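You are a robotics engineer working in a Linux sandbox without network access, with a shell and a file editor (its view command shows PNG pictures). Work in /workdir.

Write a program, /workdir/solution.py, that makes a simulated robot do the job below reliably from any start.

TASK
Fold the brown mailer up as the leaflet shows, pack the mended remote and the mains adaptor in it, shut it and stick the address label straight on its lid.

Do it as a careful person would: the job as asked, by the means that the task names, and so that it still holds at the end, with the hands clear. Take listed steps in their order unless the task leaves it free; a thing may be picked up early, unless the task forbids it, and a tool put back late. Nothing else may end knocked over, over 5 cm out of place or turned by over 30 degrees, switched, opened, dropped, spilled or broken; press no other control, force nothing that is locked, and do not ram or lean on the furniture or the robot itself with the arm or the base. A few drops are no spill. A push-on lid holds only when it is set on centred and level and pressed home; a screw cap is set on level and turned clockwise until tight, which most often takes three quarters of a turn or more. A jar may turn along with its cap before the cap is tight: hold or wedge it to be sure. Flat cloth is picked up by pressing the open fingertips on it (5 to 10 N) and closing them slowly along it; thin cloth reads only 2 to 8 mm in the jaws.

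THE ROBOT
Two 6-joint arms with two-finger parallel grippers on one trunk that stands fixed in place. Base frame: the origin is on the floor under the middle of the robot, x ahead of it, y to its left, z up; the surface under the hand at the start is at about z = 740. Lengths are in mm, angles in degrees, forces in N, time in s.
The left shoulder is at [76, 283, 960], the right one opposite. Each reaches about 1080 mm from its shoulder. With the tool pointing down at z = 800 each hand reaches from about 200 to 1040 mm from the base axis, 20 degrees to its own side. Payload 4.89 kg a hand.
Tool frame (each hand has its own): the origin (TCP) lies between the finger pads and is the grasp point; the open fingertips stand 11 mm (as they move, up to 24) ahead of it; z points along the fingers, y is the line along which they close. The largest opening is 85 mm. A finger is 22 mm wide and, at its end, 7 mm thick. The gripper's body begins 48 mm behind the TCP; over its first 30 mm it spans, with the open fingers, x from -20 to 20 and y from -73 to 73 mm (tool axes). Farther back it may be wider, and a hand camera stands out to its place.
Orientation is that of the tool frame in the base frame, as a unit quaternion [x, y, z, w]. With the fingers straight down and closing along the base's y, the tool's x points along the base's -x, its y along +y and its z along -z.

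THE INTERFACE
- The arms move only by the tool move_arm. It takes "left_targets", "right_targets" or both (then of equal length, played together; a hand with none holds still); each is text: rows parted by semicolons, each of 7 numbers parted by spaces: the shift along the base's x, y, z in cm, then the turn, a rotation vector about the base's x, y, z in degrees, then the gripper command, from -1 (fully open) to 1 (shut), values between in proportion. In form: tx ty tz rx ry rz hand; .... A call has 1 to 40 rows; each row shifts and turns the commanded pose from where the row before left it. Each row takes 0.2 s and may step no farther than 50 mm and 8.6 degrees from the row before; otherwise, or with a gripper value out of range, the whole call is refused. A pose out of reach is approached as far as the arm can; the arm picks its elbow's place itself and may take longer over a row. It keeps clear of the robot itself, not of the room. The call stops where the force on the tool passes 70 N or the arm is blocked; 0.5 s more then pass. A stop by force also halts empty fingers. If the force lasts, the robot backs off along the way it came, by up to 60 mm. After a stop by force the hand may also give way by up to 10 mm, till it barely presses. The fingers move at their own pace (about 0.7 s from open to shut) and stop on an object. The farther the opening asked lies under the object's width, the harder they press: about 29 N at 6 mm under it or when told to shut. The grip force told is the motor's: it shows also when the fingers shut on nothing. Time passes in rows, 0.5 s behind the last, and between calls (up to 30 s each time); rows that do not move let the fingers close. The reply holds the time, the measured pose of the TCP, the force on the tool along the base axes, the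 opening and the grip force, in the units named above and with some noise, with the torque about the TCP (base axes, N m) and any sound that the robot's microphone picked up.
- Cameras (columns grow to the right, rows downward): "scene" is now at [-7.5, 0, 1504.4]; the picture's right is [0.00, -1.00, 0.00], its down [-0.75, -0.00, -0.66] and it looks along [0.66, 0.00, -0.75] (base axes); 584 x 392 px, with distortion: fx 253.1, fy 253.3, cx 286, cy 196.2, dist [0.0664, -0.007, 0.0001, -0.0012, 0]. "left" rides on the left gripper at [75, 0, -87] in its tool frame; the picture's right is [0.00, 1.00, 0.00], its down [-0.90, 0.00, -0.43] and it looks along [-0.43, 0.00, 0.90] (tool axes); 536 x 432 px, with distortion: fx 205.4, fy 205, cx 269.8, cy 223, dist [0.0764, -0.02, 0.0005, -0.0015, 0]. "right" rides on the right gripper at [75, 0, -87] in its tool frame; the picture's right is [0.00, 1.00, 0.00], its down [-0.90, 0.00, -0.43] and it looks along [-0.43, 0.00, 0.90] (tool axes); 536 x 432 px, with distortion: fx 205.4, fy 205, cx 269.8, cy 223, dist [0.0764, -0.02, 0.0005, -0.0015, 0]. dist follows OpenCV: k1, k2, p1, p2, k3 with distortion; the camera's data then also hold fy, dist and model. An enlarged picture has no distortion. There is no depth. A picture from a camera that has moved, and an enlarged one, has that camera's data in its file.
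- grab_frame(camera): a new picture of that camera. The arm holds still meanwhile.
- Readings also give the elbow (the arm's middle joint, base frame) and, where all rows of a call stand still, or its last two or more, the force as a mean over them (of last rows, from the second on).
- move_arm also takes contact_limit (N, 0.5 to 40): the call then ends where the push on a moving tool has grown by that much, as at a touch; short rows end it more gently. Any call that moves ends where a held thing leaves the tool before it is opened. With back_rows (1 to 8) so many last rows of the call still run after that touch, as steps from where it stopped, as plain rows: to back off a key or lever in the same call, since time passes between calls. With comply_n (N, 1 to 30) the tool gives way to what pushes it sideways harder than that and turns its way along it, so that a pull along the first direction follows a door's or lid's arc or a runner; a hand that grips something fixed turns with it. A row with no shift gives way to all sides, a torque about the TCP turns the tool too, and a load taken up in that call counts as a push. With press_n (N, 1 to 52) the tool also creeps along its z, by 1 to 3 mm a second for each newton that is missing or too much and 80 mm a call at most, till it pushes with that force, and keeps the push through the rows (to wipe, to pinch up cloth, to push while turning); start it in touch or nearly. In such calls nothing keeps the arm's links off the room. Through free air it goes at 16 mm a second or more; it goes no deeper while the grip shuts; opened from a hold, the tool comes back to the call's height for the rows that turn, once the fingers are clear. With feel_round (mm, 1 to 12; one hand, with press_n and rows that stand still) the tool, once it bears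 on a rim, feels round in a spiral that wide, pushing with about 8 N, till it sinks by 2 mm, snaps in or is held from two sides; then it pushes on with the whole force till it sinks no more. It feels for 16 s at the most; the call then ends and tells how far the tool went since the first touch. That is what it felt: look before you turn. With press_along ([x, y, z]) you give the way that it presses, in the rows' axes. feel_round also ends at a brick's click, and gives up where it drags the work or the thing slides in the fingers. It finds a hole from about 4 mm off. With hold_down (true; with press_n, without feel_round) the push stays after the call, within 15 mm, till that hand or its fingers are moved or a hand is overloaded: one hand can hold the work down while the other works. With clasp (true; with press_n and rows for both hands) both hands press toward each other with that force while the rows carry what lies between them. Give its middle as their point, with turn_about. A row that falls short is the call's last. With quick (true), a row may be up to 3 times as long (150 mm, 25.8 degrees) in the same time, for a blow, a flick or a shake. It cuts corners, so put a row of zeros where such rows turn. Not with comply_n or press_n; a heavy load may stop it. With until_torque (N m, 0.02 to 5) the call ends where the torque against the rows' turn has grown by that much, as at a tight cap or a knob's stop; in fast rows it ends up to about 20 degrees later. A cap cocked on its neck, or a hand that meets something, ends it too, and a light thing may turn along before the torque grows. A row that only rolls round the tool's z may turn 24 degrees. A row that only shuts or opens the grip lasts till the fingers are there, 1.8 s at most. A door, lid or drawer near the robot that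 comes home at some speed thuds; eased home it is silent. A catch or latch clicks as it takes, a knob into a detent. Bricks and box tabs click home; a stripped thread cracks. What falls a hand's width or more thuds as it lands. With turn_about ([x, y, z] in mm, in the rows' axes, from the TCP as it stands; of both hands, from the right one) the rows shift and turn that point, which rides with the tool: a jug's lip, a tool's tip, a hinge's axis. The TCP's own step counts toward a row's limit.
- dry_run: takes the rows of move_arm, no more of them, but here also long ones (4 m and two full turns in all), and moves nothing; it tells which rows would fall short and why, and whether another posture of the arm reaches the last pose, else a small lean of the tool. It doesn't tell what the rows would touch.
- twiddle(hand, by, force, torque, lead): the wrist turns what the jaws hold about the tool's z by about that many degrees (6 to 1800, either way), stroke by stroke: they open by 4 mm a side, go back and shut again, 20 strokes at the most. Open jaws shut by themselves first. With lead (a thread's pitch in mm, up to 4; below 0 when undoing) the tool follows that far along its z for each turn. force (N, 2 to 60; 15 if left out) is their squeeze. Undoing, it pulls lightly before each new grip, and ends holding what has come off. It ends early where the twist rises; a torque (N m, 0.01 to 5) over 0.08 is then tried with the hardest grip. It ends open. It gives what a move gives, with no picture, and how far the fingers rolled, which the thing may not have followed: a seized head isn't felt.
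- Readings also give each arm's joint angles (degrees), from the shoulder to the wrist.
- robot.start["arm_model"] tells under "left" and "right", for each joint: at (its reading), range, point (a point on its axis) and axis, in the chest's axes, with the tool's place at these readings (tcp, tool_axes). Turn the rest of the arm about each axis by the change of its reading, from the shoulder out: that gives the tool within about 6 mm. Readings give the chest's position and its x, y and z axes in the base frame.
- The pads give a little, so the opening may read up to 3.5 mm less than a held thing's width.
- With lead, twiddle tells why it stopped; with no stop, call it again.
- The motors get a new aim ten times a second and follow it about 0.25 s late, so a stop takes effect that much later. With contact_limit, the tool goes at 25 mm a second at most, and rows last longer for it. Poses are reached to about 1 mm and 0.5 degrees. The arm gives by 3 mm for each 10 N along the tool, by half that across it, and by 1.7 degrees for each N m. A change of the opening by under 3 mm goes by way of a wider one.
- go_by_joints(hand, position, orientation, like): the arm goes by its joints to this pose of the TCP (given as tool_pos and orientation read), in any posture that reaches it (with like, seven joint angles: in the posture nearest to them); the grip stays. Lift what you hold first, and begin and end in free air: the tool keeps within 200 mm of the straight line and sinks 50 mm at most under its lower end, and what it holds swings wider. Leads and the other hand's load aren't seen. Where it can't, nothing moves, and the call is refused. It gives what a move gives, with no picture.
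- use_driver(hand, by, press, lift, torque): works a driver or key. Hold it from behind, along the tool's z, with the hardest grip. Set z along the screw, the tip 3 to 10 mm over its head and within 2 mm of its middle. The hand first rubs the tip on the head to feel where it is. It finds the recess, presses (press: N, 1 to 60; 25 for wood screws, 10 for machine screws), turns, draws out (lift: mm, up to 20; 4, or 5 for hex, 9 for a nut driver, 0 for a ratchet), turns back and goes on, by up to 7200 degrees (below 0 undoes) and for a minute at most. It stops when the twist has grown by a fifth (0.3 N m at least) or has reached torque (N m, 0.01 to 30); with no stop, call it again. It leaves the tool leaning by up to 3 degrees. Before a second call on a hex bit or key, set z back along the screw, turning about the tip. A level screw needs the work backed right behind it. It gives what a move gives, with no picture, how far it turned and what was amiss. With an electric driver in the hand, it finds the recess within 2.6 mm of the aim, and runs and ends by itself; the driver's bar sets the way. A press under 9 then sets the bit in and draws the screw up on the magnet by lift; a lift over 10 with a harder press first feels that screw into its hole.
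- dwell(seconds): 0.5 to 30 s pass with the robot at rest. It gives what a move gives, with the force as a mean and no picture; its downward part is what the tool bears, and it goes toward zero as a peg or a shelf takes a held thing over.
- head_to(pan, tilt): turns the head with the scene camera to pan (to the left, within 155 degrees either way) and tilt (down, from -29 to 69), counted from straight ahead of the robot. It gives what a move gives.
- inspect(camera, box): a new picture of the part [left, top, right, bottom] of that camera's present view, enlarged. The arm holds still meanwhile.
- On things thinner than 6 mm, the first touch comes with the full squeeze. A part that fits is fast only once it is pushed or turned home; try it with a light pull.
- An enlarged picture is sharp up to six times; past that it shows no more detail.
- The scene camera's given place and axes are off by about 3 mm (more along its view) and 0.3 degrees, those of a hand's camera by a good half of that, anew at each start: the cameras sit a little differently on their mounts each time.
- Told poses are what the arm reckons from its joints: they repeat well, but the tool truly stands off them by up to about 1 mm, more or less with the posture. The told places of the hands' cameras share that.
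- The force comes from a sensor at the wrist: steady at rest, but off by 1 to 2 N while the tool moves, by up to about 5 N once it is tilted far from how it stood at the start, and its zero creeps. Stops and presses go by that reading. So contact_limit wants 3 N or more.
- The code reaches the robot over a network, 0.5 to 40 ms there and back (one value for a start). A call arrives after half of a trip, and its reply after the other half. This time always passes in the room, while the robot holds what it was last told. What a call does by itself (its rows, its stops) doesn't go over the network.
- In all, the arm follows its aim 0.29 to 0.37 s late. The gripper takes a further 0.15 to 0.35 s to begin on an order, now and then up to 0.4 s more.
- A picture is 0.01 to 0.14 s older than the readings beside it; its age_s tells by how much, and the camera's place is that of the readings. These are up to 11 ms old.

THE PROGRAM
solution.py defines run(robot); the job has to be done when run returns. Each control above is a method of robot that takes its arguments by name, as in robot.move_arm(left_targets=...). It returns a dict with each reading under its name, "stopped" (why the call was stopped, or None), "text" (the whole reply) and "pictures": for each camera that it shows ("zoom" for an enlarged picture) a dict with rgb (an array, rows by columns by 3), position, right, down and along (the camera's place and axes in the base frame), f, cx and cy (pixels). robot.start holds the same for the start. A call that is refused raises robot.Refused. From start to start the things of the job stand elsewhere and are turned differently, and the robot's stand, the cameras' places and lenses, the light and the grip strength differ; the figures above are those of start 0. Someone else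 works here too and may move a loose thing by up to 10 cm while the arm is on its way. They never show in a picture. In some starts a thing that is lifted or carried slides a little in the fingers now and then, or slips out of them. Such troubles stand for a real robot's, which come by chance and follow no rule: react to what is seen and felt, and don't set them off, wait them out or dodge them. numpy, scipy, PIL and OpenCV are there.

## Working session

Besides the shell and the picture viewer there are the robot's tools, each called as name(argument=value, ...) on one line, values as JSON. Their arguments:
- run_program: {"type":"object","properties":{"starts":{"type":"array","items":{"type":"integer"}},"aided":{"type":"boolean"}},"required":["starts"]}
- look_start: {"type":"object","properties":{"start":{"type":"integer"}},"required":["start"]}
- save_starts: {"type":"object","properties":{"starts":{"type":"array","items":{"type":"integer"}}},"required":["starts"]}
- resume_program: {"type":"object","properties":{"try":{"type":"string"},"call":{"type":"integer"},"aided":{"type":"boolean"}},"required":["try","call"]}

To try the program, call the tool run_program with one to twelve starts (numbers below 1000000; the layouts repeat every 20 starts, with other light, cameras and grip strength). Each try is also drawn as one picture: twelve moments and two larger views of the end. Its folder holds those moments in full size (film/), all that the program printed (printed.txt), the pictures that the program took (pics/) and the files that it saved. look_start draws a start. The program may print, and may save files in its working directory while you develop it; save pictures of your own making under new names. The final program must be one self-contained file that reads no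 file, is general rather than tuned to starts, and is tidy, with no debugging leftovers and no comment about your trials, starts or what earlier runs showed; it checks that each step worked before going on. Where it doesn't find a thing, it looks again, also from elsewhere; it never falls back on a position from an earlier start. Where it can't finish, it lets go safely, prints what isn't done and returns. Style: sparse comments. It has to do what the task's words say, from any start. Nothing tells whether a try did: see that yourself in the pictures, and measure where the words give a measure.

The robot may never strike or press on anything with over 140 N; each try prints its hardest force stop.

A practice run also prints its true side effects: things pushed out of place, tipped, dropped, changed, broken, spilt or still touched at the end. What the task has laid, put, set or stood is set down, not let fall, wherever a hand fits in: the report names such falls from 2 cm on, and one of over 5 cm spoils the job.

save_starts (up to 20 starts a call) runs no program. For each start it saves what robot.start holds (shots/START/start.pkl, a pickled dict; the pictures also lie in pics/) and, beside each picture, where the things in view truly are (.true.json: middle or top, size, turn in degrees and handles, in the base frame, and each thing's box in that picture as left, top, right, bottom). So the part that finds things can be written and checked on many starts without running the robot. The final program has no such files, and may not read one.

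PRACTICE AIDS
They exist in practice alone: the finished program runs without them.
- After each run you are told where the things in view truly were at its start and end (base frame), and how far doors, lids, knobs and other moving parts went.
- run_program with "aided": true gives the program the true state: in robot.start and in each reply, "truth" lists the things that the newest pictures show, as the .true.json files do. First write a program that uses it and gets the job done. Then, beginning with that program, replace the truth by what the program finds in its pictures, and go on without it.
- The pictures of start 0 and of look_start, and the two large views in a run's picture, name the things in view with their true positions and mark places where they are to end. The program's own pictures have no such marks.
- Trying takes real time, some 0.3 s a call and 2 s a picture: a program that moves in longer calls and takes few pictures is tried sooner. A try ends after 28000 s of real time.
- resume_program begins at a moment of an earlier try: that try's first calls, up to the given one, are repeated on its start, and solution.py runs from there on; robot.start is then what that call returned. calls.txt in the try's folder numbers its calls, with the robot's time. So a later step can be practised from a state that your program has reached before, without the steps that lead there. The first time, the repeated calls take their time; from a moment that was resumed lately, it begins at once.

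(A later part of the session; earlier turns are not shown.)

```bash
cd /workdir/dev; cat job.py
```

```text
LID_HINGE, LABEL_PLACE = vec(-10, 62, 66.5), (20, 2)


class Job(Worker):
    def __init__(self, robot):
        super().__init__(robot)
        self.packed, self.corner, self.laid = {}, None, False

    def begin(self, work, ready, pin, newtons, brace=(0, 0)):
        """One hand pins the mailer down while the other waits over its first pose."""
        keep = HAND[-SIDE[work]]
        self.travel({work: self.box.carry(ready), keep: self.box.carry(pin)})
        self.fix()
        self.arms.settle(work, self.over(self.box.carry(ready), 90 + ready.p[2] / 2))
        self.hold(keep, self.box.carry(pin), newtons, brace)
        self.fix([work])

    def watch(self, hand, off, height):
        """A pose from which a hand sees the box from its own side."""
        return self.lookout(hand, Frame(*self.box.o, self.site.table.yaw).moved(SIDE[hand] * off, 0), height)

    def confirm(self, angles, play=15):
        """Looks whether the loose creases stay bent as they should."""
        self.angles.update(angles)
        self.overview()
        if any(abs(self.angles.get(name, 0) - angles[name]) > play for name in self.loose):
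            raise Slip('the card does not stay as it was folded')
        self.angles.update(angles)
        self.loose = ()

    def lift_edge(self, name, hand, R, hinge, outward, length, thrust):
        """Breaks a crease by pushing on the panel's edge and raising it by friction."""
        arms, box = self.arms, self.box
        hinge, outward = vec(*hinge, 1.5), vec(*outward, 0)
        inward = -box.R @ outward
        corner = dict(x=-11.0 * np.sign(R[:, 0] @ outward), y=-4.3 * np.sign(round(R[2, 1], 2)))

        def at(radius, angle, off=0.0):
            p = hinge + outward * (radius * cos(angle) + off * sin(angle)) + UP * (radius * sin(angle) - off * cos(angle))
            return box.pose(p, R, 0.0, **corner)

        arms.settle(hand, at(length + 8, 0, -6), 10)
        if arms.touch(hand, at(length + 8, 0, 7)):
            hinge[2] += arms.pose(hand).p[2] - at(length, 0, 1.5).p[2]
        radius, sink = length - thrust * GIVE * 0.6, 2.5
        arms.move({hand: at(length + 7, 0, 0.5)})
        zero = arms.force(hand)
        for _ in range(6):
            arms.move({hand: at(radius, 0, sink)}, 3)
            force = (zero - arms.force(hand)) @ inward
            high = arms.pose(hand).p[2] - at(length, 0, 1.5).p[2]
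            if high > 0.7:
                sink += high
                arms.move({hand: [at(radius + force / 3 + 1, 0, sink - high)] * 2})
            elif force > thrust - 2:
                break
            radius -= max(0.0, thrust - force) * GIVE * 1.1
        self.follow()
        shift = (arms.pose(hand).p - at(length, 0).p) @ box.R @ outward
        if abs(shift) > 9:
            raise Slip('the finger did not meet the edge')
        radius = length + (arms.aim[hand].p - arms.pose(hand).p) @ box.R @ outward
        box.o -= inward * shift
        self.angles[name] = 15
        arms.move({hand: [at(radius, a, sink) for a in range(3, 43, 3)]})
        if (zero - arms.force(hand)) @ inward < thrust / 4:
            raise Slip('the finger lost the edge')
        arms.move({hand: [at(length + 2, 42), at(length + 6, 20, 3), at(length + 6, 0, -3)]}, 10)
        self.follow()

    def beneath(self, R, hinge, outward, length, angle):
        """The pose in which the side of the finger bears a raised panel's edge."""
        hinge, outward = vec(*hinge, 1.5), vec(*outward, 0)
        slope = R[:, 2] @ outward / R[2, 2]
        edge = hinge + (outward * cos(angle) + UP * sin(angle)) * length + outward * 1.5 * sin(angle)
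        depth = min(edge[2] - 5 - 22 * abs(slope), np.interp(angle, (20, 70), (20, 12)))
        return self.box.pose(edge - (UP + outward * slope) * depth, R, 0.0, x=-11.0 * np.sign(R[:, 0] @ outward))

    def fold_over(self, hand, R, hinge, outward, length, to):
        """Pushes a raised panel over and keeps it there till the crease has set."""
        arms, box = self.arms, self.box
        root, out = vec(*hinge, 1.5), vec(*outward, 0)

        def under(angle):
            return self.beneath(R, hinge, outward, length, angle)

        def upon(angle):
            normal = out * sin(angle) - UP * cos(angle)
            stand = 1.5 + 11 * abs(normal @ R[:, 0]) + 4.3 * abs(normal @ R[:, 1])
            return box.pose(root + (out * cos(angle) + UP * sin(angle)) * (length - 19) + normal * stand, R)

        arms.move({hand: under(15).shifted(box.R @ out * 8)}, 15)
        sweep = [under(a) for a in range(15, 76, 6)] + [upon(a) for a in np.linspace(90, to, 8)]
        arms.move({hand: sweep}, 10)
        arms.wait(6)
        arms.move({hand: sweep[:9:-1] + [under(0.6 * to - 15)]}, 15)
        self.follow()

    def crease_wing(self, side):
        hand, R = HAND[side], attitude(-2 * side, 0, CAMERA[side])
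        wing = (89.3 * side, 192), (side, 0), 55.7
        pin = HERE.pose((-25 * side, 192, 3), attitude(-20 * side, 0, CAMERA[-side]), x=11)
        self.loose = ('wing', side),
        self.begin(hand, HERE.pose((164 * side, 192, 0), R), pin, 26, (4 * side, 0))
        if ('wing', side) not in self.angles:
            self.lift_edge(('wing', side), hand, R, *wing, 11)
        self.fold_over(hand, attitude(8 * side, 0, CAMERA[side]), *wing, 160)
        self.confirm({('wing', side): 96}, 17)

    def crease_flap(self):
        R, flap = attitude(-22, -2, 90), ((0, 238.5), (0, 1), 58)
        self.loose = 'flap',
        self.begin('left', HERE.pose((0, 315, 0), R), stance(0, 145, 3, 22, 0, 90), 34, (0, 8))
        if 'flap' not in self.angles:
            self.lift_edge('flap', 'left', R, *flap, 16)
        self.fold_over('left', R, *flap, 93)
        self.confirm({'flap': 53}, 20)

    def raise_back(self):
        """Leads the back wall by the lid's wing. Both creases are softened first, so that the lid can be bent back out of the way."""
        arms = self.arms

        def on_wing(wall, lid, gap=0.0, frame=None):
            pads = vec(89.3, 59 + 65 * cos(wall), 1.5 + 65 * sin(wall)) + turn(x=lid) @ vec(0, 55, 26)
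            return (frame or self.box).pose(pads, attitude(0, 22 - lid, 90), gap, z=tip_reach(0) - tip_reach(gap) - 18)

        wall = self.angles.get('back', 0)
        start, self.loose = (wall, wall + self.angles.get('lid', 0)), ('back', 'lid')
        self.begin('right', on_wing(*start, 40, HERE), HERE.pose((-25, -25, 3), attitude(-15, -25, 90), x=11), 34)
        arms.settle('right', on_wing(*start, 40), 10)
        self.pinch('right', 'wing')
        for seconds, *turns in ((3, start, (0, 82)), (3, (0, 82), (0, 5), (80, 80)),
                                (7, (80, 80), (50, 45), (36, 20), (34, 5), (40, 0), (60, 0), (90, 15), (120, 30), (140, 40), (158, 48)),
                                (0.5, (158, 48), (90, 25)))[2 * (wall > 0):]:
            arms.move({'right': [on_wing(*x) for x in between([start, *turns[1:]], 6)]}, 10)
            arms.wait(seconds)
            start = turns[-1]
        self.let_go('right', 40, 60)
        self.follow()
        self.confirm({'back': 82, 'lid': -64, ('ear', -1, 1): -30, ('ear', 1, 1): -30})

    def raise_front(self):
        R = attitude(-15, 2, 90)
        self.loose = 'front',
        self.begin('left', HERE.pose((22, -143, 0), R), HERE.pose((48, 20, 3), attitude(22, 0, 180), x=11), 38, (0, -9))
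        if 'front' not in self.angles:
            self.lift_edge('front', 'left', R, (22, -59), (0, -1), 65, 15)
        self.fold_over('left', attitude(-20, -12, 90), (-35, -59), (0, -1), 65, 149)
        self.confirm({'front': 85, ('ear', -1, -1): -10, ('ear', 1, -1): -10})

    def fold_ear(self, side, end):
        arms, hand = self.arms, HAND[side]
        up, inner = vec(0, end * cos(85), sin(85)), vec(0, -end * sin(85), cos(85))

        def on_ear(angle, gap=0.0, height=34.0):
            along = vec(side * cos(angle), 0, 0) + inner * sin(angle)
            p = vec(97.4 * side, 59 * end, 1.5) + along * 45 + up * (height + tip_reach(0) - tip_reach(gap))
            return self.box.pose(p, attitude(0, 5 * end, 90 + side * end * (90 - angle)), gap)

        self.travel({hand: on_ear(-8, 55)}, 85 if end < 0 else 110)
        arms.settle(hand, on_ear(-8, 55), 10)
        self.pinch(hand, 'ear')
        arms.move({hand: [on_ear(a) for a in np.linspace(-8, 150, 28)]}, 12)
        arms.wait(6)
        arms.move({hand: [on_ear(a) for a in np.linspace(150, 88, 9)]})
        if arms.gap(hand) < 1.5:
            raise Slip('the ear slipped out of the fingers')
        arms.grip(hand, 24)
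        arms.move({hand: on_ear(88, 24, 85)})
        self.follow()
        self.angles['ear', side, end] = 88

    def raise_side(self, side):
        """Breaks the side wall's three creases and curls it up against the ears."""
        arms, hand = self.arms, HAND[side]
        R, panel = attitude(-2 * side, 0, CAMERA[side]), ((169 * side, 0), (side, 0), 66)

        def behind(u, w):
            return self.box.pose((u * side, 0, w), attitude(20 * side, 0, CAMERA[side]), x=-11)

        self.travel({hand: self.box.pose((254 * side, 0, 0), R)}, 85)
        if ('inner', side) not in self.angles:
            self.lift_edge(('inner', side), hand, R, *panel, 9)
        sweep = [self.beneath(attitude(4 * side, 0, CAMERA[side]), *panel, a) for a in range(12, 55, 6)]
        arms.move({hand: sweep[0].shifted(self.box.R @ vec(8 * side, 0, 0))}, 15)
        arc = [behind(*p) for p in ((195, 52), (186, 64), (176, 82), (150, 97), (115, 106), (82, 105), (66, 92), (62, 78))]
        arms.move({hand: sweep + arc}, 10)
        self.angles.update({('wall', side): 40, ('top', side): 12, ('inner', side): 30})
        arms.move({hand: [behind(75, 105), behind(120, 110), behind(205, 90)]}, 20)
        self.follow()

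    def lock_side(self, side):
        """Gathers the wall between the fingers and draws it down till its tabs click. The palm then seats it."""
        arms, hand = self.arms, HAND[side]

        def astride(u, w, gap, out=0.0, ahead=42.0):
            return self.box.pose((u * side, ahead * 0.57, w), attitude(out * side, -ahead, 90), gap, y=-side * gap / 2)

        def press(gap, newtons):
            arms.grip(hand, gap)
            for _ in range(9):
                if arms.clicks < 2:
                    lack = newtons - (arms.force(hand) - zero)[2]
                    arms.move({hand: [arms.aim[hand].shifted(-UP * min(5.0, lack * GIVE))] * 3}, 4)

        if self.angles['wall', side] < 75:
            arms.clicks = 0
        arms.move({hand: astride(200, 58, 52, 45, 0)})
        zero = arms.force(hand)
        gather = (140, 58, 52, 45, 0), (113, 52, 52, 42, 0), (103.5, 56, 50, 20, 0), (103, 56, 46, 0, 0), (103, 46, 42, 0, 0), (103, 27, 34), (103, 27, 27)
        arms.move({hand: [astride(*p) for p in gather]}, 8)
        # The hand rises while it shuts, or the tabs would jam on the floor.
        for p in (103, 29, 21), (103, 31, 17), (103, 33, 13.5), (103, 34, 10), (97.5, 35, 0):
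            arms.move({hand: [astride(*p)] * 2}, 4)
        if not 7.5 < arms.gap(hand) < 13:
            raise Slip('the fingers missed the wall')
        # An eased grip slides down the wall, so that the palm comes to bear on its top.
        for gap, newtons in (0, 38), (6.5, 40), (0, 42), (6.5, 46):
            if arms.clicks < 2:
                press(gap, newtons)
        arms.grip(hand, 14)
        arms.touch(hand, arms.aim[hand].shifted(-UP * 14), 14)
        arms.grip(hand, 20)
        arms.move({hand: [astride(107, 45, 22), astride(107, 85, 22, 0, 30)]}, 12)
        self.follow()
        if arms.clicks < 2:
            raise Slip('the tabs did not click')

    def fold_side(self, side):
        pin = HERE.pose((-40 * side, 0, 3), attitude(-22 * side, 0, CAMERA[-side]), x=11)
        self.loose = ('wall', side), ('inner', side)
        self.begin(HAND[side], stance(170 * side, -60, 100, 0, 0, CAMERA[side]), pin, 26)
        for end in (-1, 1):
            if self.angles['ear', side, end] < 45:
                self.fold_ear(side, end)
        if ('wall', side) not in self.angles:
            self.raise_side(side)
        self.lock_side(side)
        self.loose = ('wall', side),
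        self.confirm({(part, side): 90 for part in ('wall', 'top', 'inner')} | {'front': 85, 'back': 85, 'lid': -64})

    def pack(self, name):
        """Sets an item down in the box, rolled so that the hand clears the nearer wall."""
        v, lean, floor = (28, 17, 3) if name == 'remote' else (np.clip(self.packed['remote'] - 47, -27, -19), -10, 8)

        def inside(grip):
            return self.box.carry(grip.pose(attitude(0, -lean, CAMERA[SIDE[grip.hand]]), (0, v, floor + grip.width / 2 * sin(abs(lean)))))

        def merit(grip):
            return min(self.grasps(grip, [self.site.items[name]])[0][0], self.site.room(grip.hand, inside(grip))[1], 15)

        grip = max(self.grips(name), key=merit)
        if not self.load:
            self.pick(grip)
        other = HAND[-SIDE[grip.hand]]
        self.travel({grip.hand: inside(grip).opened(0), other: self.watch(other, 260, 300)})
        self.check_load()
        self.fix()
        self.set_down(inside(grip), 9)
        self.site.items[name] = self.box.moved(0, v, 90)
        fit = fit_item(self.overview(), Frame(*self.box.at((0, v, 3)), self.box.yaw + 90), name)
        place = fit.frame if fit.share() > 0.35 else self.seek(name)
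        corners = self.box.local(place.at(rectangle(*ITEMS[name][:2])))
        if np.abs(corners[:, 0]).max() > 88 or np.abs(corners[:, 1] - 4).max() > 57:
            self.site.items[name] = place
            raise Slip('the %s does not lie well in the box' % name)
        self.packed[name] = corners[:, 1].mean()
        del self.site.items[name]

    def raise_lid(self):
        """Leaves the lid about upright: by its wing if it lies back, by its flap if it has sprung open again."""
        arms, now = self.arms, 87 + self.angles.get('lid', 0)

        def behind_flap(lid):
            return self.box.pose(LID_HINGE + turn(x=lid) @ vec(0, 155.5, 41) - UP * 22, attitude(0, 0, 90), x=-11)

        def on_wing(lid, gap=0.0):
            return self.box.pose(vec(89.3, 64.7, 66.3) + turn(x=lid) @ vec(0, 68, 24), attitude(0, 45 - lid, 90), gap)

        if now < 62:
            self.travel({'right': on_wing(now, 40)})
            arms.settle('right', on_wing(now, 40), 10)
            self.pinch('right', 'wing')
            arms.move({'right': [on_wing(a) for a in np.linspace(now, 102, 16)] + [on_wing(102)] * 3 + [on_wing(90)]}, 10)
            self.let_go('right', 30, 60)
        elif now > 102:
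            path = [behind_flap(a) for a in np.linspace(now, 45, 18)]
            start = path[0].shifted(self.box.R @ vec(0, -30, 0))
            self.travel({'right': start})
            arms.settle('right', start, 10)
            arms.move({'right': path}, 12)
            arms.wait(6)
            arms.move({'right': path[:-9:-1]}, 12)
        self.angles['lid'] = -10
        self.travel({'right': self.box.carry(stance(70, -10, 255, 0, 0, 90))})
        self.follow()
        self.fix(['right'])

    def shut_lid(self):
        """The front finger leads the tuck flap in behind the front wall, then the rear one presses the lid home."""
        arms = self.arms

        def on_flap(lid, flap, radius, lean):
            p = LID_HINGE + turn(x=lid) @ (vec(0, 114.5, 0) + turn(x=flap) @ vec(0, radius, -1.5))
            return self.box.pose(p, attitude(0, lean, 180), 60, y=30)

        def on_lid(lid, radius, lean):
            return self.box.pose(LID_HINGE + turn(x=lid) @ vec(0, radius, -1.5), attitude(0, lean, 180), 85, y=-42.5)

        self.loose = 'lid', 'flap'
        self.begin('right', stance(89, 116, self.safe() + 20, 0, 20, 90, 40), stance(-107, -10, 68, -20, 0, 0), 34)
        if self.angles.get('lid', 0) < 65:
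            self.raise_lid()
            stops = ((55, 55, 35, 10), (83, 58, 36, 8), (119, 72, 38, -3), (141, 98, 40, -15), (145, 117, 40, -14), (153, 115, 35, -7), (161, 112, 28, -4))
            path = [on_flap(*x) for x in between(stops, 5)]
            self.travel({'right': path[0]})
            arms.settle('right', path[0], 10)
            if arms.move({'right': path}, 10, contact_limit=12):
                raise Slip('the tuck flap did not go in')
        arms.move({'right': [on_lid(*x) for x in between(((163, 54, 0), (165, 56, 12), (176, 76, 15)), 3)]}, 10)
        arms.touch('right', on_lid(190, 76, 15), 10)
        # Drawing the lid forward stands the back wall upright.
        arms.move({'right': [arms.aim['right'].shifted(self.box.R @ vec(0, v, -2.5)) for v in (0, -9)]}, 3)
        arms.wait(7)
        if (arms.pose('right').p - on_lid(180, 76, 15).p)[2] > 8:
            raise Slip('the lid does not go home')
        arms.move({'right': arms.aim['right'].shifted(UP * 40)}, 10)
        self.loose = 'lid',
        self.confirm({'back': 90, 'lid': 90, 'flap': 90}, 19)

    def on_label(self, label, height, corner, twist, radius, angle, tilt=None, gap=0.0, finger=0):
        """A pose on the label's loose front strip, which hinges 15 mm before its middle."""
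        R = attitude(0, (angle if tilt is None else tilt) - 90, twist)
        p = corner, -15.3 - radius * cos(angle), height + radius * sin(angle)
        return label.pose(p, R, gap, y=finger * np.sign(R[2, 1]) * gap / 2)

    def peel_label(self):
        """Lifts a corner of the label and draws it off. Returns which corner is held, and how."""
        arms, site = self.arms, self.site
        self.travel(self.alone('right', self.lookout('right', site.label.moved(0, -20), 190)), 190)
        fit = Fit(self.look(['right']), site.label, [LABEL], [0], BRIGHT, (7, 4, 3))
        if not fit.share() > 0.7:
            site.label = find_label(self.look_over(site.label.o, 260, 330), site.table) or site.label
            raise Slip('the label is not where it was')
        label = site.label = fit.frame

        def room(corner, twist, top):
            poses = [self.on_label(label, 75.2, corner, twist, *p) for p in ((60, 35), (20, 35), (20, top), (110, top))]
            poses += [self.on_label(self.box.moved(*LABEL_PLACE), LID_TOP + up, corner, twist, 20, 35) for up in (0, 110)]
            return min(site.room('right', stack(poses), False)[1].min(), 20) + top / 10 + corner / 8

        corner, twist, top = max(itertools.product((-36, 36), (0, 180), (90, 82, 75)), key=lambda way: room(*way))
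        at = lambda *args: self.on_label(label, 75.2, corner, twist, *args)
        self.travel({'right': at(45, -12, 35, 22, -1)}, 130)
        for pose in (at(45, -12, 35, 22, -1), at(24, -16, 35, 22, -1), at(20, 35, 35, 22)):
            arms.settle('right', pose, 5)
        arms.grip('right', 0)
        arms.move({'right': [at(20, a) for a in np.linspace(35, top, 12)]}, 4)
        start, zero = arms.aim['right'], arms.force('right')
        for up, roll in ((2, 0), (4, 3), (7, 4), (12, 4), (100, 0)):
            Q = turn(*label.R @ vec(0, -roll * np.sign(corner), 0))
            arms.move({'right': Pose(start.p + UP * up, Q @ start.R, 0)}, 3)
            if up == 12 and (zero - arms.force('right'))[2] > 8:
                arms.move({'right': start}, 3)
                raise Slip('the label would not come off')
        return corner, twist

    def label_on_lid(self):
        views = self.overview()
        fit = Fit(views, self.box.moved(*LABEL_PLACE), [rectangle(92, 92, LID_TOP)], [0], -WARM)
        if not fit.share() > 0.5:
            raise Slip('the label is not on the lid')
        return fit.frame

    def stick_label(self):
        """Lays the label down from its far edge. The other hand then pins it, or it would follow the glued finger."""
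        if self.laid:
            return
        arms = self.arms
        corner, twist = self.corner = self.corner or self.peel_label()

        def arc(angle):
            return self.box.moved(*LABEL_PLACE).pose((corner, 46 - 78.5 * cos(angle), LID_TOP + 78.5 * sin(angle)), attitude(0, -55, twist))

        def flat(*args):
            return self.on_label(self.box.moved(*LABEL_PLACE), LID_TOP, corner, twist, 20, 35, *args)

        def pin(u):
            return self.box.moved(*LABEL_PLACE).pose((u, 28, LID_TOP - 1), attitude(-20, 0, 0), x=11)

        self.travel({'right': arc(52), 'left': pin(-78)}, 190)
        self.fix(['left'])
        arms.move({'right': arc(52)}, 15)
        self.corner, self.laid = None, True
        try:
            arms.move({'right': [arc(a) for a in (44, 35, 25, 15)] + [flat()]}, 3)
            self.hold('left', pin(-28), 12)
        finally:
            arms.move({'right': [flat(35, 10, -1)] * 4})
            self.let_go('right', 10, 35)

    def press_label(self):
        arms, R, label = self.arms, attitude(0, 0, 90), self.label_on_lid()
        self.travel(self.alone('right', label.pose((0, 0, LID_TOP), R)), 120)
        for v, u in itertools.product((31, 0, -31), (-31, 0, 31)):
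            above = label.pose((u, v, LID_TOP + (8 if v >= 0 else 25)), R)
            arms.move({'right': [self.over(arms.aim['right'], above.p[2] - 24 - TABLE_Z), above]}, 15)
            arms.touch('right', label.pose((u, v, LID_TOP - 8), R), 7)
            arms.wait(0.5)
        self.loose = 'lid',
        label = self.label_on_lid()
        if not self.is_shut():
            raise Trouble('the lid has come open')
        if abs(wrap(label.yaw - self.box.yaw)) > 6:
            raise Trouble('the label lies askew')

    def steps(self):
        return [(0, 'crease the right wing', self.crease_wing, 1), (0, 'crease the left wing', self.crease_wing, -1),
                (1, 'crease the tuck flap', self.crease_flap), (2, 'raise the back wall', self.raise_back),
                (3, 'raise the front wall', self.raise_front), (4, 'lock the right side', self.fold_side, 1),
                (5, 'lock the left side', self.fold_side, -1), (6, 'pack the remote', self.pack, 'remote'),
                (6, 'pack the adaptor', self.pack, 'adaptor'), (6, 'shut the lid', self.shut_lid),
                (6, 'stick the label on', self.stick_label), (6, 'press the label down', self.press_label)]

    def attempt(self, stage, what, step, *args):
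        for tried in range(6):
            try:
                if tried:
                    self.recover()
                if not (self.corner or self.laid or self.load and step == self.pack):
                    self.make_room(stage)
                return step(*args)
            except Slip as slip:
                print('Trying again to %s: %s.' % (what, slip))
        raise Trouble('it did not work in six tries')


def run(robot):
    job = Job(robot)
    steps = job.steps()
    try:
        job.survey()
        while steps:
            job.attempt(*steps[0])
            steps.pop(0)
    except (Trouble, Slip, robot.Refused) as trouble:
        print('Stopped: %s. Not done: %s.' % (trouble, ', '.join(step[1] for step in steps)))
        job.give_up()
```

```bash
cd /workdir/dev; cat core.py work.py
```

```text
import contextlib
import itertools
import math
import re

import cv2
import numpy as np
from scipy.spatial.transform import Rotation

HANDS = ('left', 'right')
HAND, SIDE = {-1: 'left', 1: 'right'}, {'left': -1, 'right': 1}
SHOULDER = {'left': np.array([60.0, 420.0, 960.0]), 'right': np.array([60.0, -420.0, 960.0])}
UP = np.array([0.0, 0.0, 1.0])
DOWN = np.diag([-1.0, 1.0, -1.0])


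class Slip(Exception):
    """A step went wrong and may be tried again."""


class Trouble(Exception):
    """The job cannot go on."""


def vec(*a):
    return np.array(a, float)


def unit(v):
    return np.asarray(v, float) / np.linalg.norm(v)


def sin(a):
    return np.sin(np.radians(a))


def cos(a):
    return np.cos(np.radians(a))


def wrap(a, period=360.0):
    return (a + period / 2) % period - period / 2


def between(stops, step):
    """The stops, filled in with points no farther apart than step."""
    return np.vstack([stops[:1], *(np.linspace(a, b, 2 + int(math.dist(a, b) / step))[1:] for a, b in zip(stops, stops[1:]))])


def turn(x=0.0, y=0.0, z=0.0):
    return Rotation.from_rotvec([x, y, z], degrees=True).as_matrix()


def rotvec(R):
    return Rotation.from_matrix(R).as_rotvec(degrees=True)


def attitude(lean_x=0.0, lean_y=0.0, twist=0.0):
    """Tool axes for a hand whose body leans towards +x and +y. At twist 0 its camera is on the -x side."""
    return turn(-lean_y, lean_x) @ turn(z=twist) @ DOWN


def leans(hand, pose):
    """The arguments of attitude that give this pose, with the twist inside the wrist's range."""
    body = -pose.R[:, 2]
    side = math.hypot(body[0], body[1])
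    lean = body[:2] / max(side, 1e-9) * math.degrees(math.atan2(side, body[2]))
    middle = math.degrees(heading(hand, pose)[0][0])
    return vec(*lean, middle + wrap(-rotvec(attitude(*lean).T @ pose.R)[2] - middle))


def heading(hand, pose):
    """Which way the plane of the arm points, and how far the wrist is from the shoulder."""
    dx, dy, _ = np.split(pose.p - 242 * pose.R[..., 2] - SHOULDER[hand], 3, -1)
    span = np.maximum(np.hypot(dx, dy), 135)
    return np.arctan2(dy, dx) - SIDE[hand] * np.arcsin(134 / span), span


def tip_reach(gap):
    """How far the fingertips stand ahead of the TCP."""
    return math.sqrt(57.15 ** 2 - (max(gap, 0.0) / 2 - 5.2) ** 2) - 32.9


class Pose:
    def __init__(self, p, R, gap):
        self.p, self.R, self.gap = np.asarray(p, float), R, gap

    def shifted(self, d):
        return Pose(self.p + d, self.R, self.gap)

    def opened(self, gap):
        return Pose(self.p, self.R, gap)

    def row(self, to):
        grip = np.clip(1 - to.gap / 42.5, -1, 1)
        return ' '.join('%.4f' % v for v in (*(to.p - self.p) / 10, *rotvec(to.R @ self.R.T), grip))


class Frame:
    """A place on the table with a heading."""

    def __init__(self, x, y, z, yaw):
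        self.o, self.yaw = vec(x, y, z), yaw
        self.R = vec((cos(yaw), -sin(yaw), 0), (sin(yaw), cos(yaw), 0), UP)

    def at(self, p):
        return self.o + np.asarray(p, float) @ self.R.T

    def local(self, p):
        return (np.asarray(p, float) - self.o) @ self.R

    def pose(self, p, R, gap=0.0, x=0.0, y=0.0, z=0.0):
        """The pose that puts the point (x, y, z), counted from between the fingertips, at p."""
        R = self.R @ R
        return Pose(self.at(p) - R @ vec(x, y, z + tip_reach(gap)), R, gap)

    def carry(self, pose):
        return Pose(self.at(pose.p), self.R @ pose.R, pose.gap)

    def moved(self, u, v, yaw=0.0):
        return Frame(*self.at((u, v, 0)), self.yaw + yaw)

    def toward(self, other, share):
        return Frame(*self.o + (other.o - self.o) * share, self.yaw + wrap(other.yaw - self.yaw) * share)

    def offset(self, other, lever=200.0, period=360.0):
        return np.linalg.norm(self.o - other.o) + lever * abs(math.radians(wrap(self.yaw - other.yaw, period)))


HERE = Frame(0, 0, 0, 0)


def stack(poses):
    return Pose([pose.p for pose in poses], np.array([pose.R for pose in poses]), max(pose.gap for pose in poses))


HAND_BALLS = vec((0, 45, -60, 24), (0, -45, -60, 24), (0, 0, -70, 30), (0, 0, -112, 40), (0, 0, -150, 42), (0, 0, -195, 44),
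                 (0, 0, -242, 48), (0, 0, -268, 44), (82, 0, -98, 25), (50, 0, -105, 22), (-33, 0, -102, 25))


def dot(a, b):
    return (a * b).sum(-1, keepdims=True)


def balls(hand, pose):
    """The hand and its arm as rows of x, y, z, radius, and the room left to the limits of its joints. Takes stacks of poses too."""
    side, base, wrist = SIDE[hand], SHOULDER[hand], pose.p - 242 * pose.R[..., 2]
    pan, span = heading(hand, pose)
    ahead = np.cos(pan) * (1, 0, 0) + np.sin(pan) * (0, 1, 0)
    across = side * np.cross(UP, ahead)
    link = side * np.cross(pose.R[..., 2], across)
    bend = np.sqrt(dot(link, link)) + 1e-9
    link = link / bend
    knuckle = wrist - 100 * link
    x, z = dot(knuckle - base, ahead), dot(knuckle - base, UP)
    reach = np.hypot(x, z)
    near = np.clip(reach, 40, 816)
    rise = np.arctan2(z, x) + np.arccos((425 ** 2 + near ** 2 - 392 ** 2) / (850 * near))
    elbow = base + 425 * (ahead * np.cos(rise) + UP * np.sin(rise))
    pitch = 90 + np.degrees(np.arccos((near ** 2 - 425 ** 2 - 392 ** 2) / (850 * 392)) - rise + np.arctan2(dot(link, UP), dot(link, ahead)))
    roll = np.degrees(np.arccos(np.clip(-dot(pose.R[..., 0], link), -1, 1)))
    room = np.min([span - 180, reach - 125, 812 - reach, 4 * (271 - pitch), 4 * (172 - roll), 300 * (bend - 0.25)], 0)[..., 0]

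    local = np.vstack([[(0, k * (pose.gap / 2 + y), z, r) for k in (-1, 1) for y, z, r in ((3, 9, 14), (12, -20, 20))], HAND_BALLS])
    parts = [(wrist - k * link, 46) for k in (50, 100, 125)] + [(knuckle - k * across, 50) for k in (60, 127)]
    parts += [(p, 46) for p in np.linspace(knuckle - 127 * across, elbow + 7 * across, 7)]
    parts += [(p, 72) for p in np.linspace(elbow + 138 * across, base + 138 * across, 5)]
    centres = np.concatenate([pose.p[..., None, :] + local[:, :3] @ np.swapaxes(pose.R, -1, -2), np.stack([p for p, _ in parts], -2)], -2)
    return np.concatenate([centres, 0 * centres[..., :1] + vec(*local[:, 3], *[r for _, r in parts])[:, None]], -1), room


def spacing(a, b):
    a, b = a[..., :, None, :], b[..., None, :, :]
    return (np.linalg.norm(a[..., :3] - b[..., :3], axis=-1) - a[..., 3] - b[..., 3]).min((-1, -2))


class Arms:
    def __init__(self, robot):
        self.robot = robot
        self.reply, self.clicks, self.pinned = robot.start, 0, None
        self.aim = {h: self.pose(h) for h in HANDS}

    def pose(self, hand):
        R = Rotation.from_quat(self.reply[hand + '_orientation']).as_matrix()
        return Pose(self.reply[hand + '_tool_pos'], R, self.gap(hand))

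    def gap(self, hand):
        return min(85.0, self.reply[hand + '_finger_gap'])

    def tip(self, hand):
        now = self.pose(hand)
        return now.p + now.R[:, 2] * tip_reach(now.gap)

    def force(self, hand):
        return vec(*self.reply[hand + '_wrist_force'])

    def shapes(self):
        return np.vstack([balls(h, self.pose(h))[0] for h in HANDS])

    def sync(self, hand):
        self.aim[hand] = self.pose(hand).opened(self.aim[hand].gap)

    def spread(self, paths, step):
        poses = {h: [self.aim[h]] for h in paths}
        for i in range(max(map(len, paths.values()))):
            legs = {h: np.array([(*e.p, *leans(h, e), e.gap) for e in (poses[h][-1], p[min(i, len(p) - 1)])]) for h, p in paths.items()}
            n = math.ceil(max(max(np.linalg.norm((b - a)[:3]) / step, (math.hypot(*(b - a)[3:5]) + abs(b - a)[5]) / min(8.4, 2.5 + step / 2), 1)
                              for a, b in legs.values()) - 1e-6)
            for h, (a, b) in legs.items():
                poses[h] += [Pose(x[:3], attitude(*x[3:6]), x[6]) for x in np.linspace(a, b, n + 1)[1:]]
        return poses

    def _play(self, paths, step, options):
        poses = self.spread(paths, step)
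        for k in range(0, max(map(len, poses.values())) - 1, 40):
            targets = {h + '_targets': ';'.join(map(Pose.row, p[k:k + 40], p[k + 1:])) for h, p in poses.items()}
            self.reply = self.robot.move_arm(**targets, **options)
            self.clicks += self.reply.get('heard', '').count('click')
            stopped = self.reply['stopped']
            if stopped:
                row = re.search(r'row (\d+)', stopped)
                done = k + (int(row.group(1)) if row else 1)
                for h, p in poses.items():
                    self.aim[h] = self.pose(h).opened(p[done].gap)
                return stopped, {h: p[done:] for h, p in poses.items()}
        self.aim.update({h: p[-1] for h, p in poses.items()})
        return None, None

    def move(self, paths, step=40.0, **options):
        """Plays lists of poses, one list a hand, in step with each other. Returns why it stopped, if it did."""
        paths = {h: p if isinstance(p, list) else [p] for h, p in paths.items()}
        jolts = 0
        for _ in range(5):
            hand, newtons = self.pinned or (None, 0)
            if hand and hand not in paths and self.force(hand)[2] < newtons / 2:
                self.sync(hand)
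                self.pin(hand, newtons)
            stopped, paths = self._play(paths, step, options)
            jolted = bool(stopped) and '(%s hand): the force on the tool passed' % hand in stopped
            jolts += jolted
            if not (jolted and jolts == 1 or stopped and 'left the tool' in stopped):
                break
        if stopped and 'passed its limit' in stopped:
            raise Slip('a hand ran into something')
        return stopped

    def settle(self, hand, goal, step=40.0):
        """Feels its way through free air to a pose and takes out what error is left."""
        if self.move({hand: goal}, step, contact_limit=7):
            raise Slip('something is in the way of the %s hand' % hand)
        if np.linalg.norm(self.pose(hand).p - goal.p) > 0.9:
            self.sync(hand)
            self.move({hand: goal})

    def touch(self, hand, goal, limit=4.0):
        return self.move({hand: goal}, 2.0, contact_limit=limit) is not None

    def pin(self, hand, newtons):
        """Keeps a hand pressing down while the other one works. The press is taken up again if a jolt ends it."""
        self.pinned = None
        self.move({hand: [self.aim[hand]] * 4}, press_n=newtons, press_along=[0.0, 0.0, -1.0], hold_down=True)
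        now, self.pinned = self.pose(hand), (hand, newtons)
        self.aim[hand] = Pose(now.p - 0.15 * newtons * (UP + now.R[:, 2] * now.R[2, 2]), self.aim[hand].R, self.aim[hand].gap)

    def grip(self, hand, gap):
        self.aim[hand] = self.aim[hand].opened(gap)
        self.move({hand: [self.aim[hand]] * 2})

    def wait(self, seconds):
        self.reply = self.robot.dwell(seconds=seconds)
        self.clicks += self.reply.get('heard', '').count('click')


GIVE = 0.25


class Grip:
    """A hand's hold on an item, across its width, with the tool pitched along its length."""

    def __init__(self, hand, name, pitch):
        self.hand, self.name, self.pitch, self.width = hand, name, pitch, ITEMS[name][0]

    def pose(self, R, underside=(0, 0, 0)):
        height = {'remote': 3.5, 'adaptor': 11.0}[self.name] + 0.15 * abs(self.pitch)
        return HERE.pose(underside - R[:, 2] * height, R @ turn(y=self.pitch), self.width)


class Worker:
    """Finds the things, gets the hands about, and shifts things on the table."""

    def __init__(self, robot):
        self.robot, self.arms = robot, Arms(robot)
        self.mounts = {hand: np.zeros(6) for hand in HANDS}
        self.site = self.box = self.holder = self.load = None
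        self.angles, self.loose = {}, ()

    def look(self, hands=HANDS):
        self.arms.wait(0.5)
        return [View(self.robot.grab_frame(camera=h)['pictures'][h], self.arms.shapes(), h, self.mounts[h]) for h in hands]

    def lookout(self, hand, place, height, twist=90.0):
        toward = unit(place.local(SHOULDER[hand])[:2])
        poses = [place.pose((0, 0, 0), attitude(*toward * lean, twist), z=height) for lean in range(0, 43, 6)]
        return poses[np.argmax(np.minimum(self.site.room(hand, stack(poses))[1], 20))]

    def look_over(self, point, apart, height, twists=(90.0, 90.0)):
        """Pictures from both hands, one on each side of a point on the table."""
        middle = Frame(*point[:2], TABLE_Z, self.site.table.yaw)
        pairs = [{h: self.lookout(h, middle.moved(SIDE[h] * (apart / 2 + wide), 0), height, twist) for h, twist in zip(HANDS, twists)}
                 for wide in (0, 30, 60, 90, 120)]
        self.travel(max(pairs, key=lambda pair: min(self.site.room_both(pair), 15)))
        return self.look()

    def is_shut(self):
        return self.angles.get('lid', 0) > 70

    def fit_mailer(self, views, guess, **options):
        if self.is_shut():
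            return Fit(views, guess, [rectangle(178.6, 114.5, LID_TOP, 2)], [0], CARD, **options)
        sure = [k for k, name in enumerate(NAMES) if is_sure(name, self.angles)]
        return Fit(views, guess, mailer_faces(self.angles), sure, CARD, **options)

    def spot_item(self, views, name):
        width, length, height = ITEMS[name]
        _, guess = find_block(views, self.site.table, (width, length, 0.6 * height), -WARM)
        fit = fit_item(views, guess, name)
        return fit.frame if fit.share() > 0.6 else None

    def survey(self):
        table = find_table([View(self.robot.start['pictures']['scene'], self.arms.shapes())])
        for pan in (-30, 20, -55):
            if table is None:
                self.robot.head_to(pan=pan, tilt=45)
                table = find_table([View(self.robot.grab_frame(camera='scene')['pictures']['scene'], self.arms.shapes())])
        if table is None:
            raise Trouble('the table was not found')
        self.site = site = Site(table)
        for along, deep in ((410, 215), (340, 150), (470, 290)):
            self.rise(HANDS, 320)
            views = self.look_over(table.at((along, deep, 0)), 420, 380) + self.look_over(table.at((along - 20, deep, 0)), 260, 380, (0, 180))
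            mailer = self.fit_mailer(views, find_blank(views, table), learn=True)
            if not mailer.share() > 0.75:
                continue
            self.box, self.mounts = mailer.frame, {view.camera: view.mount for view in views}
            self.site = site = Site(find_table(views) or table)
            site.label, site.items = find_label(views, table), {name: self.spot_item(views, name) for name in ITEMS}
            if site.label and all(site.items.values()):
                return site.map(views)
            site.items = {}
        raise Trouble('the mailer, the remote, the adaptor and the label were not all found')

    def overview(self):
        """Finds the mailer afresh from above, reads how far the loose creases are bent, and returns the pictures."""
        table, middle = self.site.table, 100 if self.loose and 'back' not in (*self.angles, *self.loose) else 40
        for shift in ((0, 0, 0), (60, -70, 0), (-60, 70, 0)):
            views = self.look_over(self.box.at((0, middle, 0)) + table.R @ shift, 260, 300)
            shape, guess = Silhouette(views, table), self.box
            for _ in range(3):
                angles, last = shape.bends(guess, self.angles, self.loose), guess
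                guess = shape.place(last, angles)
                if guess.offset(last) < 10:
                    break
            self.angles = angles
            fit = max((self.fit_mailer(views, place) for place in (self.box, guess)), key=lambda fit: fit.found.sum())
            if fit.share() > 0.7:
                self.box = fit.frame
                return views
        raise Trouble('the mailer was not found again')

    def fix(self, hands=HANDS):
        """Corrects the mailer's place from where the hands are, if they see enough of it."""
        fit = self.fit_mailer(self.look(hands), self.box, reaches=(7, 4, 3))
        if np.isnan(fit.share()):
            return
        if fit.share() < 0.5 or fit.frame.offset(self.box, 100) > 14:
            raise Slip('the mailer is not where it was')
        self.box = fit.frame

    def seek(self, name):
        """Finds an item afresh, first where it was last."""
        last, table = self.site.items[name], self.site.table
        for point in (last.o, table.at((250, 200, 0)), table.at((300, 380, 0)), table.at((550, 200, 0))):
            found = self.spot_item(self.look_over(point, 260, 330), name)
            if found:
                self.site.items[name] = found
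                return found
        raise Trouble('the %s was not found again' % name)

    def safe(self):
        return max(90.0, 25 + max(face[:, 2].max() for face in mailer_faces(self.angles)))

    def over(self, pose, height):
        tip = pose.p[2] + pose.R[2, 2] * tip_reach(pose.gap)
        return pose.shifted(UP * max(0.0, TABLE_Z + height - tip))

    def rise(self, hands, height):
        arms = self.arms
        if self.holder and self.holder[0] in hands:
            self.let_up()
        paths = {h: self.over(arms.aim[h], height) for h in hands}
        paths = {h: pose for h, pose in paths.items() if pose.p[2] > arms.aim[h].p[2] + 1}
        if paths:
            arms.move(paths)
        for h in paths:
            arms.sync(h)

    def aside(self, hand, other):
        """A resting pose, clear of the other hand's pose."""
        outward = -SIDE[hand]
        poses = [Frame(*SHOULDER[hand][:2], TABLE_Z, outward * a).pose((380, 0, 320), attitude()) for a in range(0, 61, 12)]
        shapes, room = self.site.room(hand, stack(poses))
        return poses[np.argmax(2 * np.minimum(room, 25) + np.minimum(spacing(shapes, balls(HAND[outward], other)[0]), 170) / 4)]

    def alone(self, hand, pose):
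        other = HAND[-SIDE[hand]]
        return {hand: pose, other: self.aside(other, pose)}

    def room_along(self, paths):
        poses = self.arms.spread({h: paths.get(h, [self.arms.aim[h]]) for h in HANDS}, 30.0)
        (a, left), (b, right) = (self.site.room(h, stack(poses[h])) for h in HANDS)
        return np.min([left, right, spacing(a, b) - 8], 0)

    def travel(self, goals, height=None):
        """Brings the hands over their goals, above the things on the table and past each other."""
        arms, height = self.arms, height or self.safe()
        self.rise(goals, height)
        goals = {h: self.over(goal, height) for h, goal in goals.items()}
        ways = {}
        for h, goal in goals.items():
            now, rest = arms.aim[h], self.aside(h, arms.aim[HAND[-SIDE[h]]]).opened(goal.gap)
            ways[h] = [[goal]], [[goal, goal], [now, goal], [rest, goal], [self.over(now, 320), self.over(goal, 320)]]
        routes = [dict(zip(goals, paths)) for k in (0, 1) for paths in itertools.product(*(ways[h][k] for h in goals))]
        routes = [{h: path + [goals[h]] * (path[-1] is not goals[h]) for h, path in route.items()} for route in routes]
        best = -np.inf, None
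        for route in routes:
            room = self.room_along(route)
            lack = room.min() - min(15, room[0] - 3, room[-1] - 3)
            best = max(best, (lack, route), key=lambda pair: pair[0])
            if lack >= 0:
                break
        if best[0] < -35:
            raise Trouble('the hands have no way past each other')
        if arms.move(best[1]):
            raise Slip('a hand was stopped on its way')

    def hold(self, hand, pose, newtons, brace=(0, 0)):
        """Pins the card down with a fingertip, braced against the push to come."""
        arms = self.arms
        arms.settle(hand, pose.shifted(UP * 8), 10)
        zero = arms.force(hand)
        arms.move({hand: pose.shifted(-UP * 1.5)}, 5)
        self.holder = hand, arms.tip(hand)
        self.bear(hand, UP * newtons - self.box.R @ vec(*brace, 0), (0.7, 1), zero)
        if (arms.force(hand) - zero)[2] < newtons / 3:
            raise Slip('the finger found no card to hold')
        arms.pin(hand, newtons)
        self.follow()

    def bear(self, hand, force, shares, zero):
        """Leans on what the hand touches till it is pushed back with this force."""
        arms = self.arms
        for share in shares:
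            miss = force * share - (arms.force(hand) - zero)
            arms.move({hand: arms.aim[hand].shifted(-miss * GIVE * (1, 1, 1.3))}, 3)

    def let_up(self):
        hand, self.holder, self.arms.pinned = self.holder[0], None, None
        self.arms.move({hand: self.arms.aim[hand].shifted(UP * 22)}, 6)
        self.arms.sync(hand)

    def follow(self):
        """The card moves with the finger that holds it down."""
        hand, was = self.holder
        now = self.arms.tip(hand)
        self.box.o[:2] += (now - was)[:2]
        self.holder = hand, now

    def pinch(self, hand, what):
        self.arms.grip(hand, 0)
        if not 1.5 < self.arms.gap(hand) < 8:
            raise Slip('the fingers missed the ' + what)

    def let_go(self, hand, gap, back):
        self.arms.grip(hand, gap)
        self.arms.move({hand: self.arms.aim[hand].shifted(-self.arms.aim[hand].R[:, 2] * back)}, 15)

    def drag(self, places):
        """Takes the mailer through the places, or as far as the hands can in one go."""
        arms, site, upright = self.arms, self.site, 'front' in self.angles and not self.is_shut()
        if upright:
            grips = [{h: stance(0, -62.5, 42, 0, -3, twist, 30)} for h in HANDS for twist in (0, 180)]
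        else:
            twist = 90 + wrap(site.table.yaw - places[len(places) // 2].yaw)
            spots = vec((-133, 0), (133, 0), (-204, 0), (204, 0), (0, -91), *[(0, 181)] * ('back' not in self.angles))
            spots, w = (vec((-97, 0), (97, 0)), 68) if self.is_shut() else (spots, 3)
            grips = [{'left': stance(*a, w, *unit(a - b) * lean, twist), 'right': stance(*b, w, *unit(b - a) * lean, twist)}
                     for a, b in itertools.permutations(spots, 2) if np.linalg.norm(a - b) > 190 for lean in (0, 15)]

        def merit(grip):
            poses = {h: stack([place.carry(pose) for place in places]) for h, pose in grip.items()}
            rooms = [site.room(h, pose)[1] for h, pose in poses.items()]
            rooms += [site.chart.pick(site.inside, pose.p + 24 * pose.R[..., 2]) - 8 for pose in poses.values() if not upright]
            room = np.minimum.accumulate(np.min(rooms + [site.room_both(poses, (0, 80)) + 4] if len(poses) > 1 else rooms, 0))
            return int((room > 3).sum()), room[room > 3].min(initial=60)

        grip = max(grips, key=merit)
        places = places[1:min(merit(grip)[0], 99 if upright else 10)]
        if not places:
            raise Trouble('the mailer is out of reach')
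        goals = {h: self.box.carry(pose) for h, pose in grip.items()}
        self.travel(self.alone(*goals.popitem()) if upright else goals)
        self.fix(list(grip))
        zero = {}
        for h, pose in grip.items():
            arms.settle(h, self.box.carry(pose).shifted(UP * 8 * (not upright)), 10)
            zero[h] = arms.force(h)[2]
            if upright:
                self.pinch(h, 'front wall')
        sink = {h: 0.0 for h in grip}
        for place in [self.box] * 3 * (not upright) + places:
            arms.move({h: place.carry(pose).shifted(-UP * sink[h]).opened(0) for h, pose in grip.items()}, 8)
            sink = {h: sink[h] + (12 + zero[h] - arms.force(h)[2]) * GIVE * (not upright) for h in grip}
        self.box = self.box.toward(places[-1], 1 if upright else 0.72)
        for h in grip if upright else ():
            self.let_go(h, 24, 45)
        self.overview()

    def grasps(self, grip, places, lift=150):
        """For each place, the room at the better way round to grasp an item there, and that grasp."""
        ways = [[place.carry(grip.pose(attitude(0, 0, twist))) for place in places] for twist in (90, 270)]
        rooms = np.array([np.min([self.site.room(grip.hand, stack(way).shifted(UP * up))[1] for up in (0, lift)], 0) for way in ways])
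        return rooms.max(0), [ways[k][i] for i, k in enumerate(rooms.argmax(0))]

    def grips(self, name):
        """The ways in which an item can be taken where it lies."""
        grips = [Grip(hand, name, pitch) for pitch in (0, 18, -18) for hand in HANDS]
        grips = [self.load] if self.load else [grip for grip in grips if self.grasps(grip, [self.site.items[name]])[0][0] > 0]
        if not grips:
            raise Trouble('the %s is out of reach' % name)
        return grips

    def pick(self, grip):
        arms, hand, name = self.arms, grip.hand, grip.name
        ready = lambda: self.grasps(grip, [self.site.items[name]])[1][0].opened(grip.width + 24)
        self.travel(self.alone(hand, ready()))
        for height in (None, 50):
            if height:
                arms.settle(hand, self.over(ready(), height), 20)
            fit = fit_item(self.look([hand]), self.site.items[name], name)
            if fit.share() < 0.5:
                self.seek(name)
                raise Slip('the %s is not where it was' % name)
            self.site.items[name] = fit.frame
        arms.settle(hand, self.over(ready(), 40))
        arms.settle(hand, ready(), 8)
        arms.grip(hand, 0)
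        if abs(arms.gap(hand) - grip.width) > 5:
            raise Slip('the fingers missed the ' + name)
        self.load = grip
        arms.move({hand: arms.aim[hand].shifted(UP * 30)}, 8)
        self.check_load()

    def check_load(self):
        grip = self.load
        if self.arms.gap(grip.hand) < grip.width - 8:
            self.load = None
            self.seek(grip.name)
            raise Slip('the %s slipped out' % grip.name)

    def set_down(self, goal, play):
        """Lowers the load till it touches, and lets it go."""
        arms, grip, goal = self.arms, self.load, goal.opened(0)
        arms.settle(grip.hand, goal.shifted(UP * 20), 10)
        self.check_load()
        arms.touch(grip.hand, goal.shifted(-UP), 5)
        self.load = None
        self.let_go(grip.hand, grip.width + play, 85)

    def park(self, name, zone):
        """Sets an item down out of the mailer's way."""
        spots, options = self.site.spots(name, zone), []
        for grip in self.grips(name) if spots else ():
            rooms, poses = self.grasps(grip, spots, 200)
            options += [(k + 20 * abs(grip.pitch), grip, spots[k], poses[k].opened(0)) for k in np.flatnonzero(rooms > 12)[:1]]
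        if not options:
            raise Trouble('there is no place to put the %s aside' % name)
        _, grip, spot, goal = min(options, key=lambda option: option[0])
        if not self.load:
            self.pick(grip)
        self.travel(self.alone(grip.hand, goal), self.safe() + 10)
        self.check_load()
        self.set_down(goal, 20)
        self.site.items[name] = spot

    def make_room(self, number):
        """Moves the items and the mailer as far as a stage needs it."""
        site = self.site
        if number and site.margins(number, [self.box])[0] >= (-10 if self.is_shut() else 4):
            chain = [([number], [self.box])]
        else:
            chain = site.chain(number, self.box)
        zone = site.swept(chain)
        for name in sorted(site.items, key=lambda name: not self.load or name != self.load.name):
            if site.lies_in(name, zone) or self.load:
                self.park(name, zone)
        stages, (*_, goal) = chain[0]
        for _ in range(8):
            off = self.box.offset(goal)
            if off < 12 or off < 30 and min(site.margins(k, [self.box])[0] for k in stages) > 10:
                return
            self.drag(site.way(number, self.box, self.box.toward(goal, 1 if 'front' in self.angles else 1 + min(0.35, 15 / off))))
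        if site.margins(number, [self.box])[0] < 0:
            raise Trouble('the mailer could not be brought within reach')

    def withdraw(self):
        """Lets go of the card and takes the hands up."""
        arms = self.arms
        free = set(HANDS) - {self.holder and self.holder[0], self.load and self.load.hand}
        for hand in free:
            arms.sync(hand)
            if arms.gap(hand) > 1.4 and arms.tip(hand)[2] < TABLE_Z + self.safe():
                self.let_go(hand, min(85, arms.gap(hand) + 20), 45)
        self.rise(free, 90)
        self.rise(HANDS, 260)

    def recover(self):
        """After a slip, finds out how things stand."""
        self.withdraw()
        views, items = self.overview(), self.site.items
        for name in items:
            if not (self.load and self.load.name == name) and fit_item(views, items[name], name).share() < 0.4:
                items[name] = self.spot_item(views, name) or items[name]

    def give_up(self):
        with contextlib.suppress(Slip, Trouble, self.robot.Refused):
            self.withdraw()
            if self.load:
                goal = self.grasps(self.load, [self.site.items[self.load.name]])[1][0].opened(0)
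                self.travel(self.alone(self.load.hand, goal))
                self.set_down(goal, 20)
```

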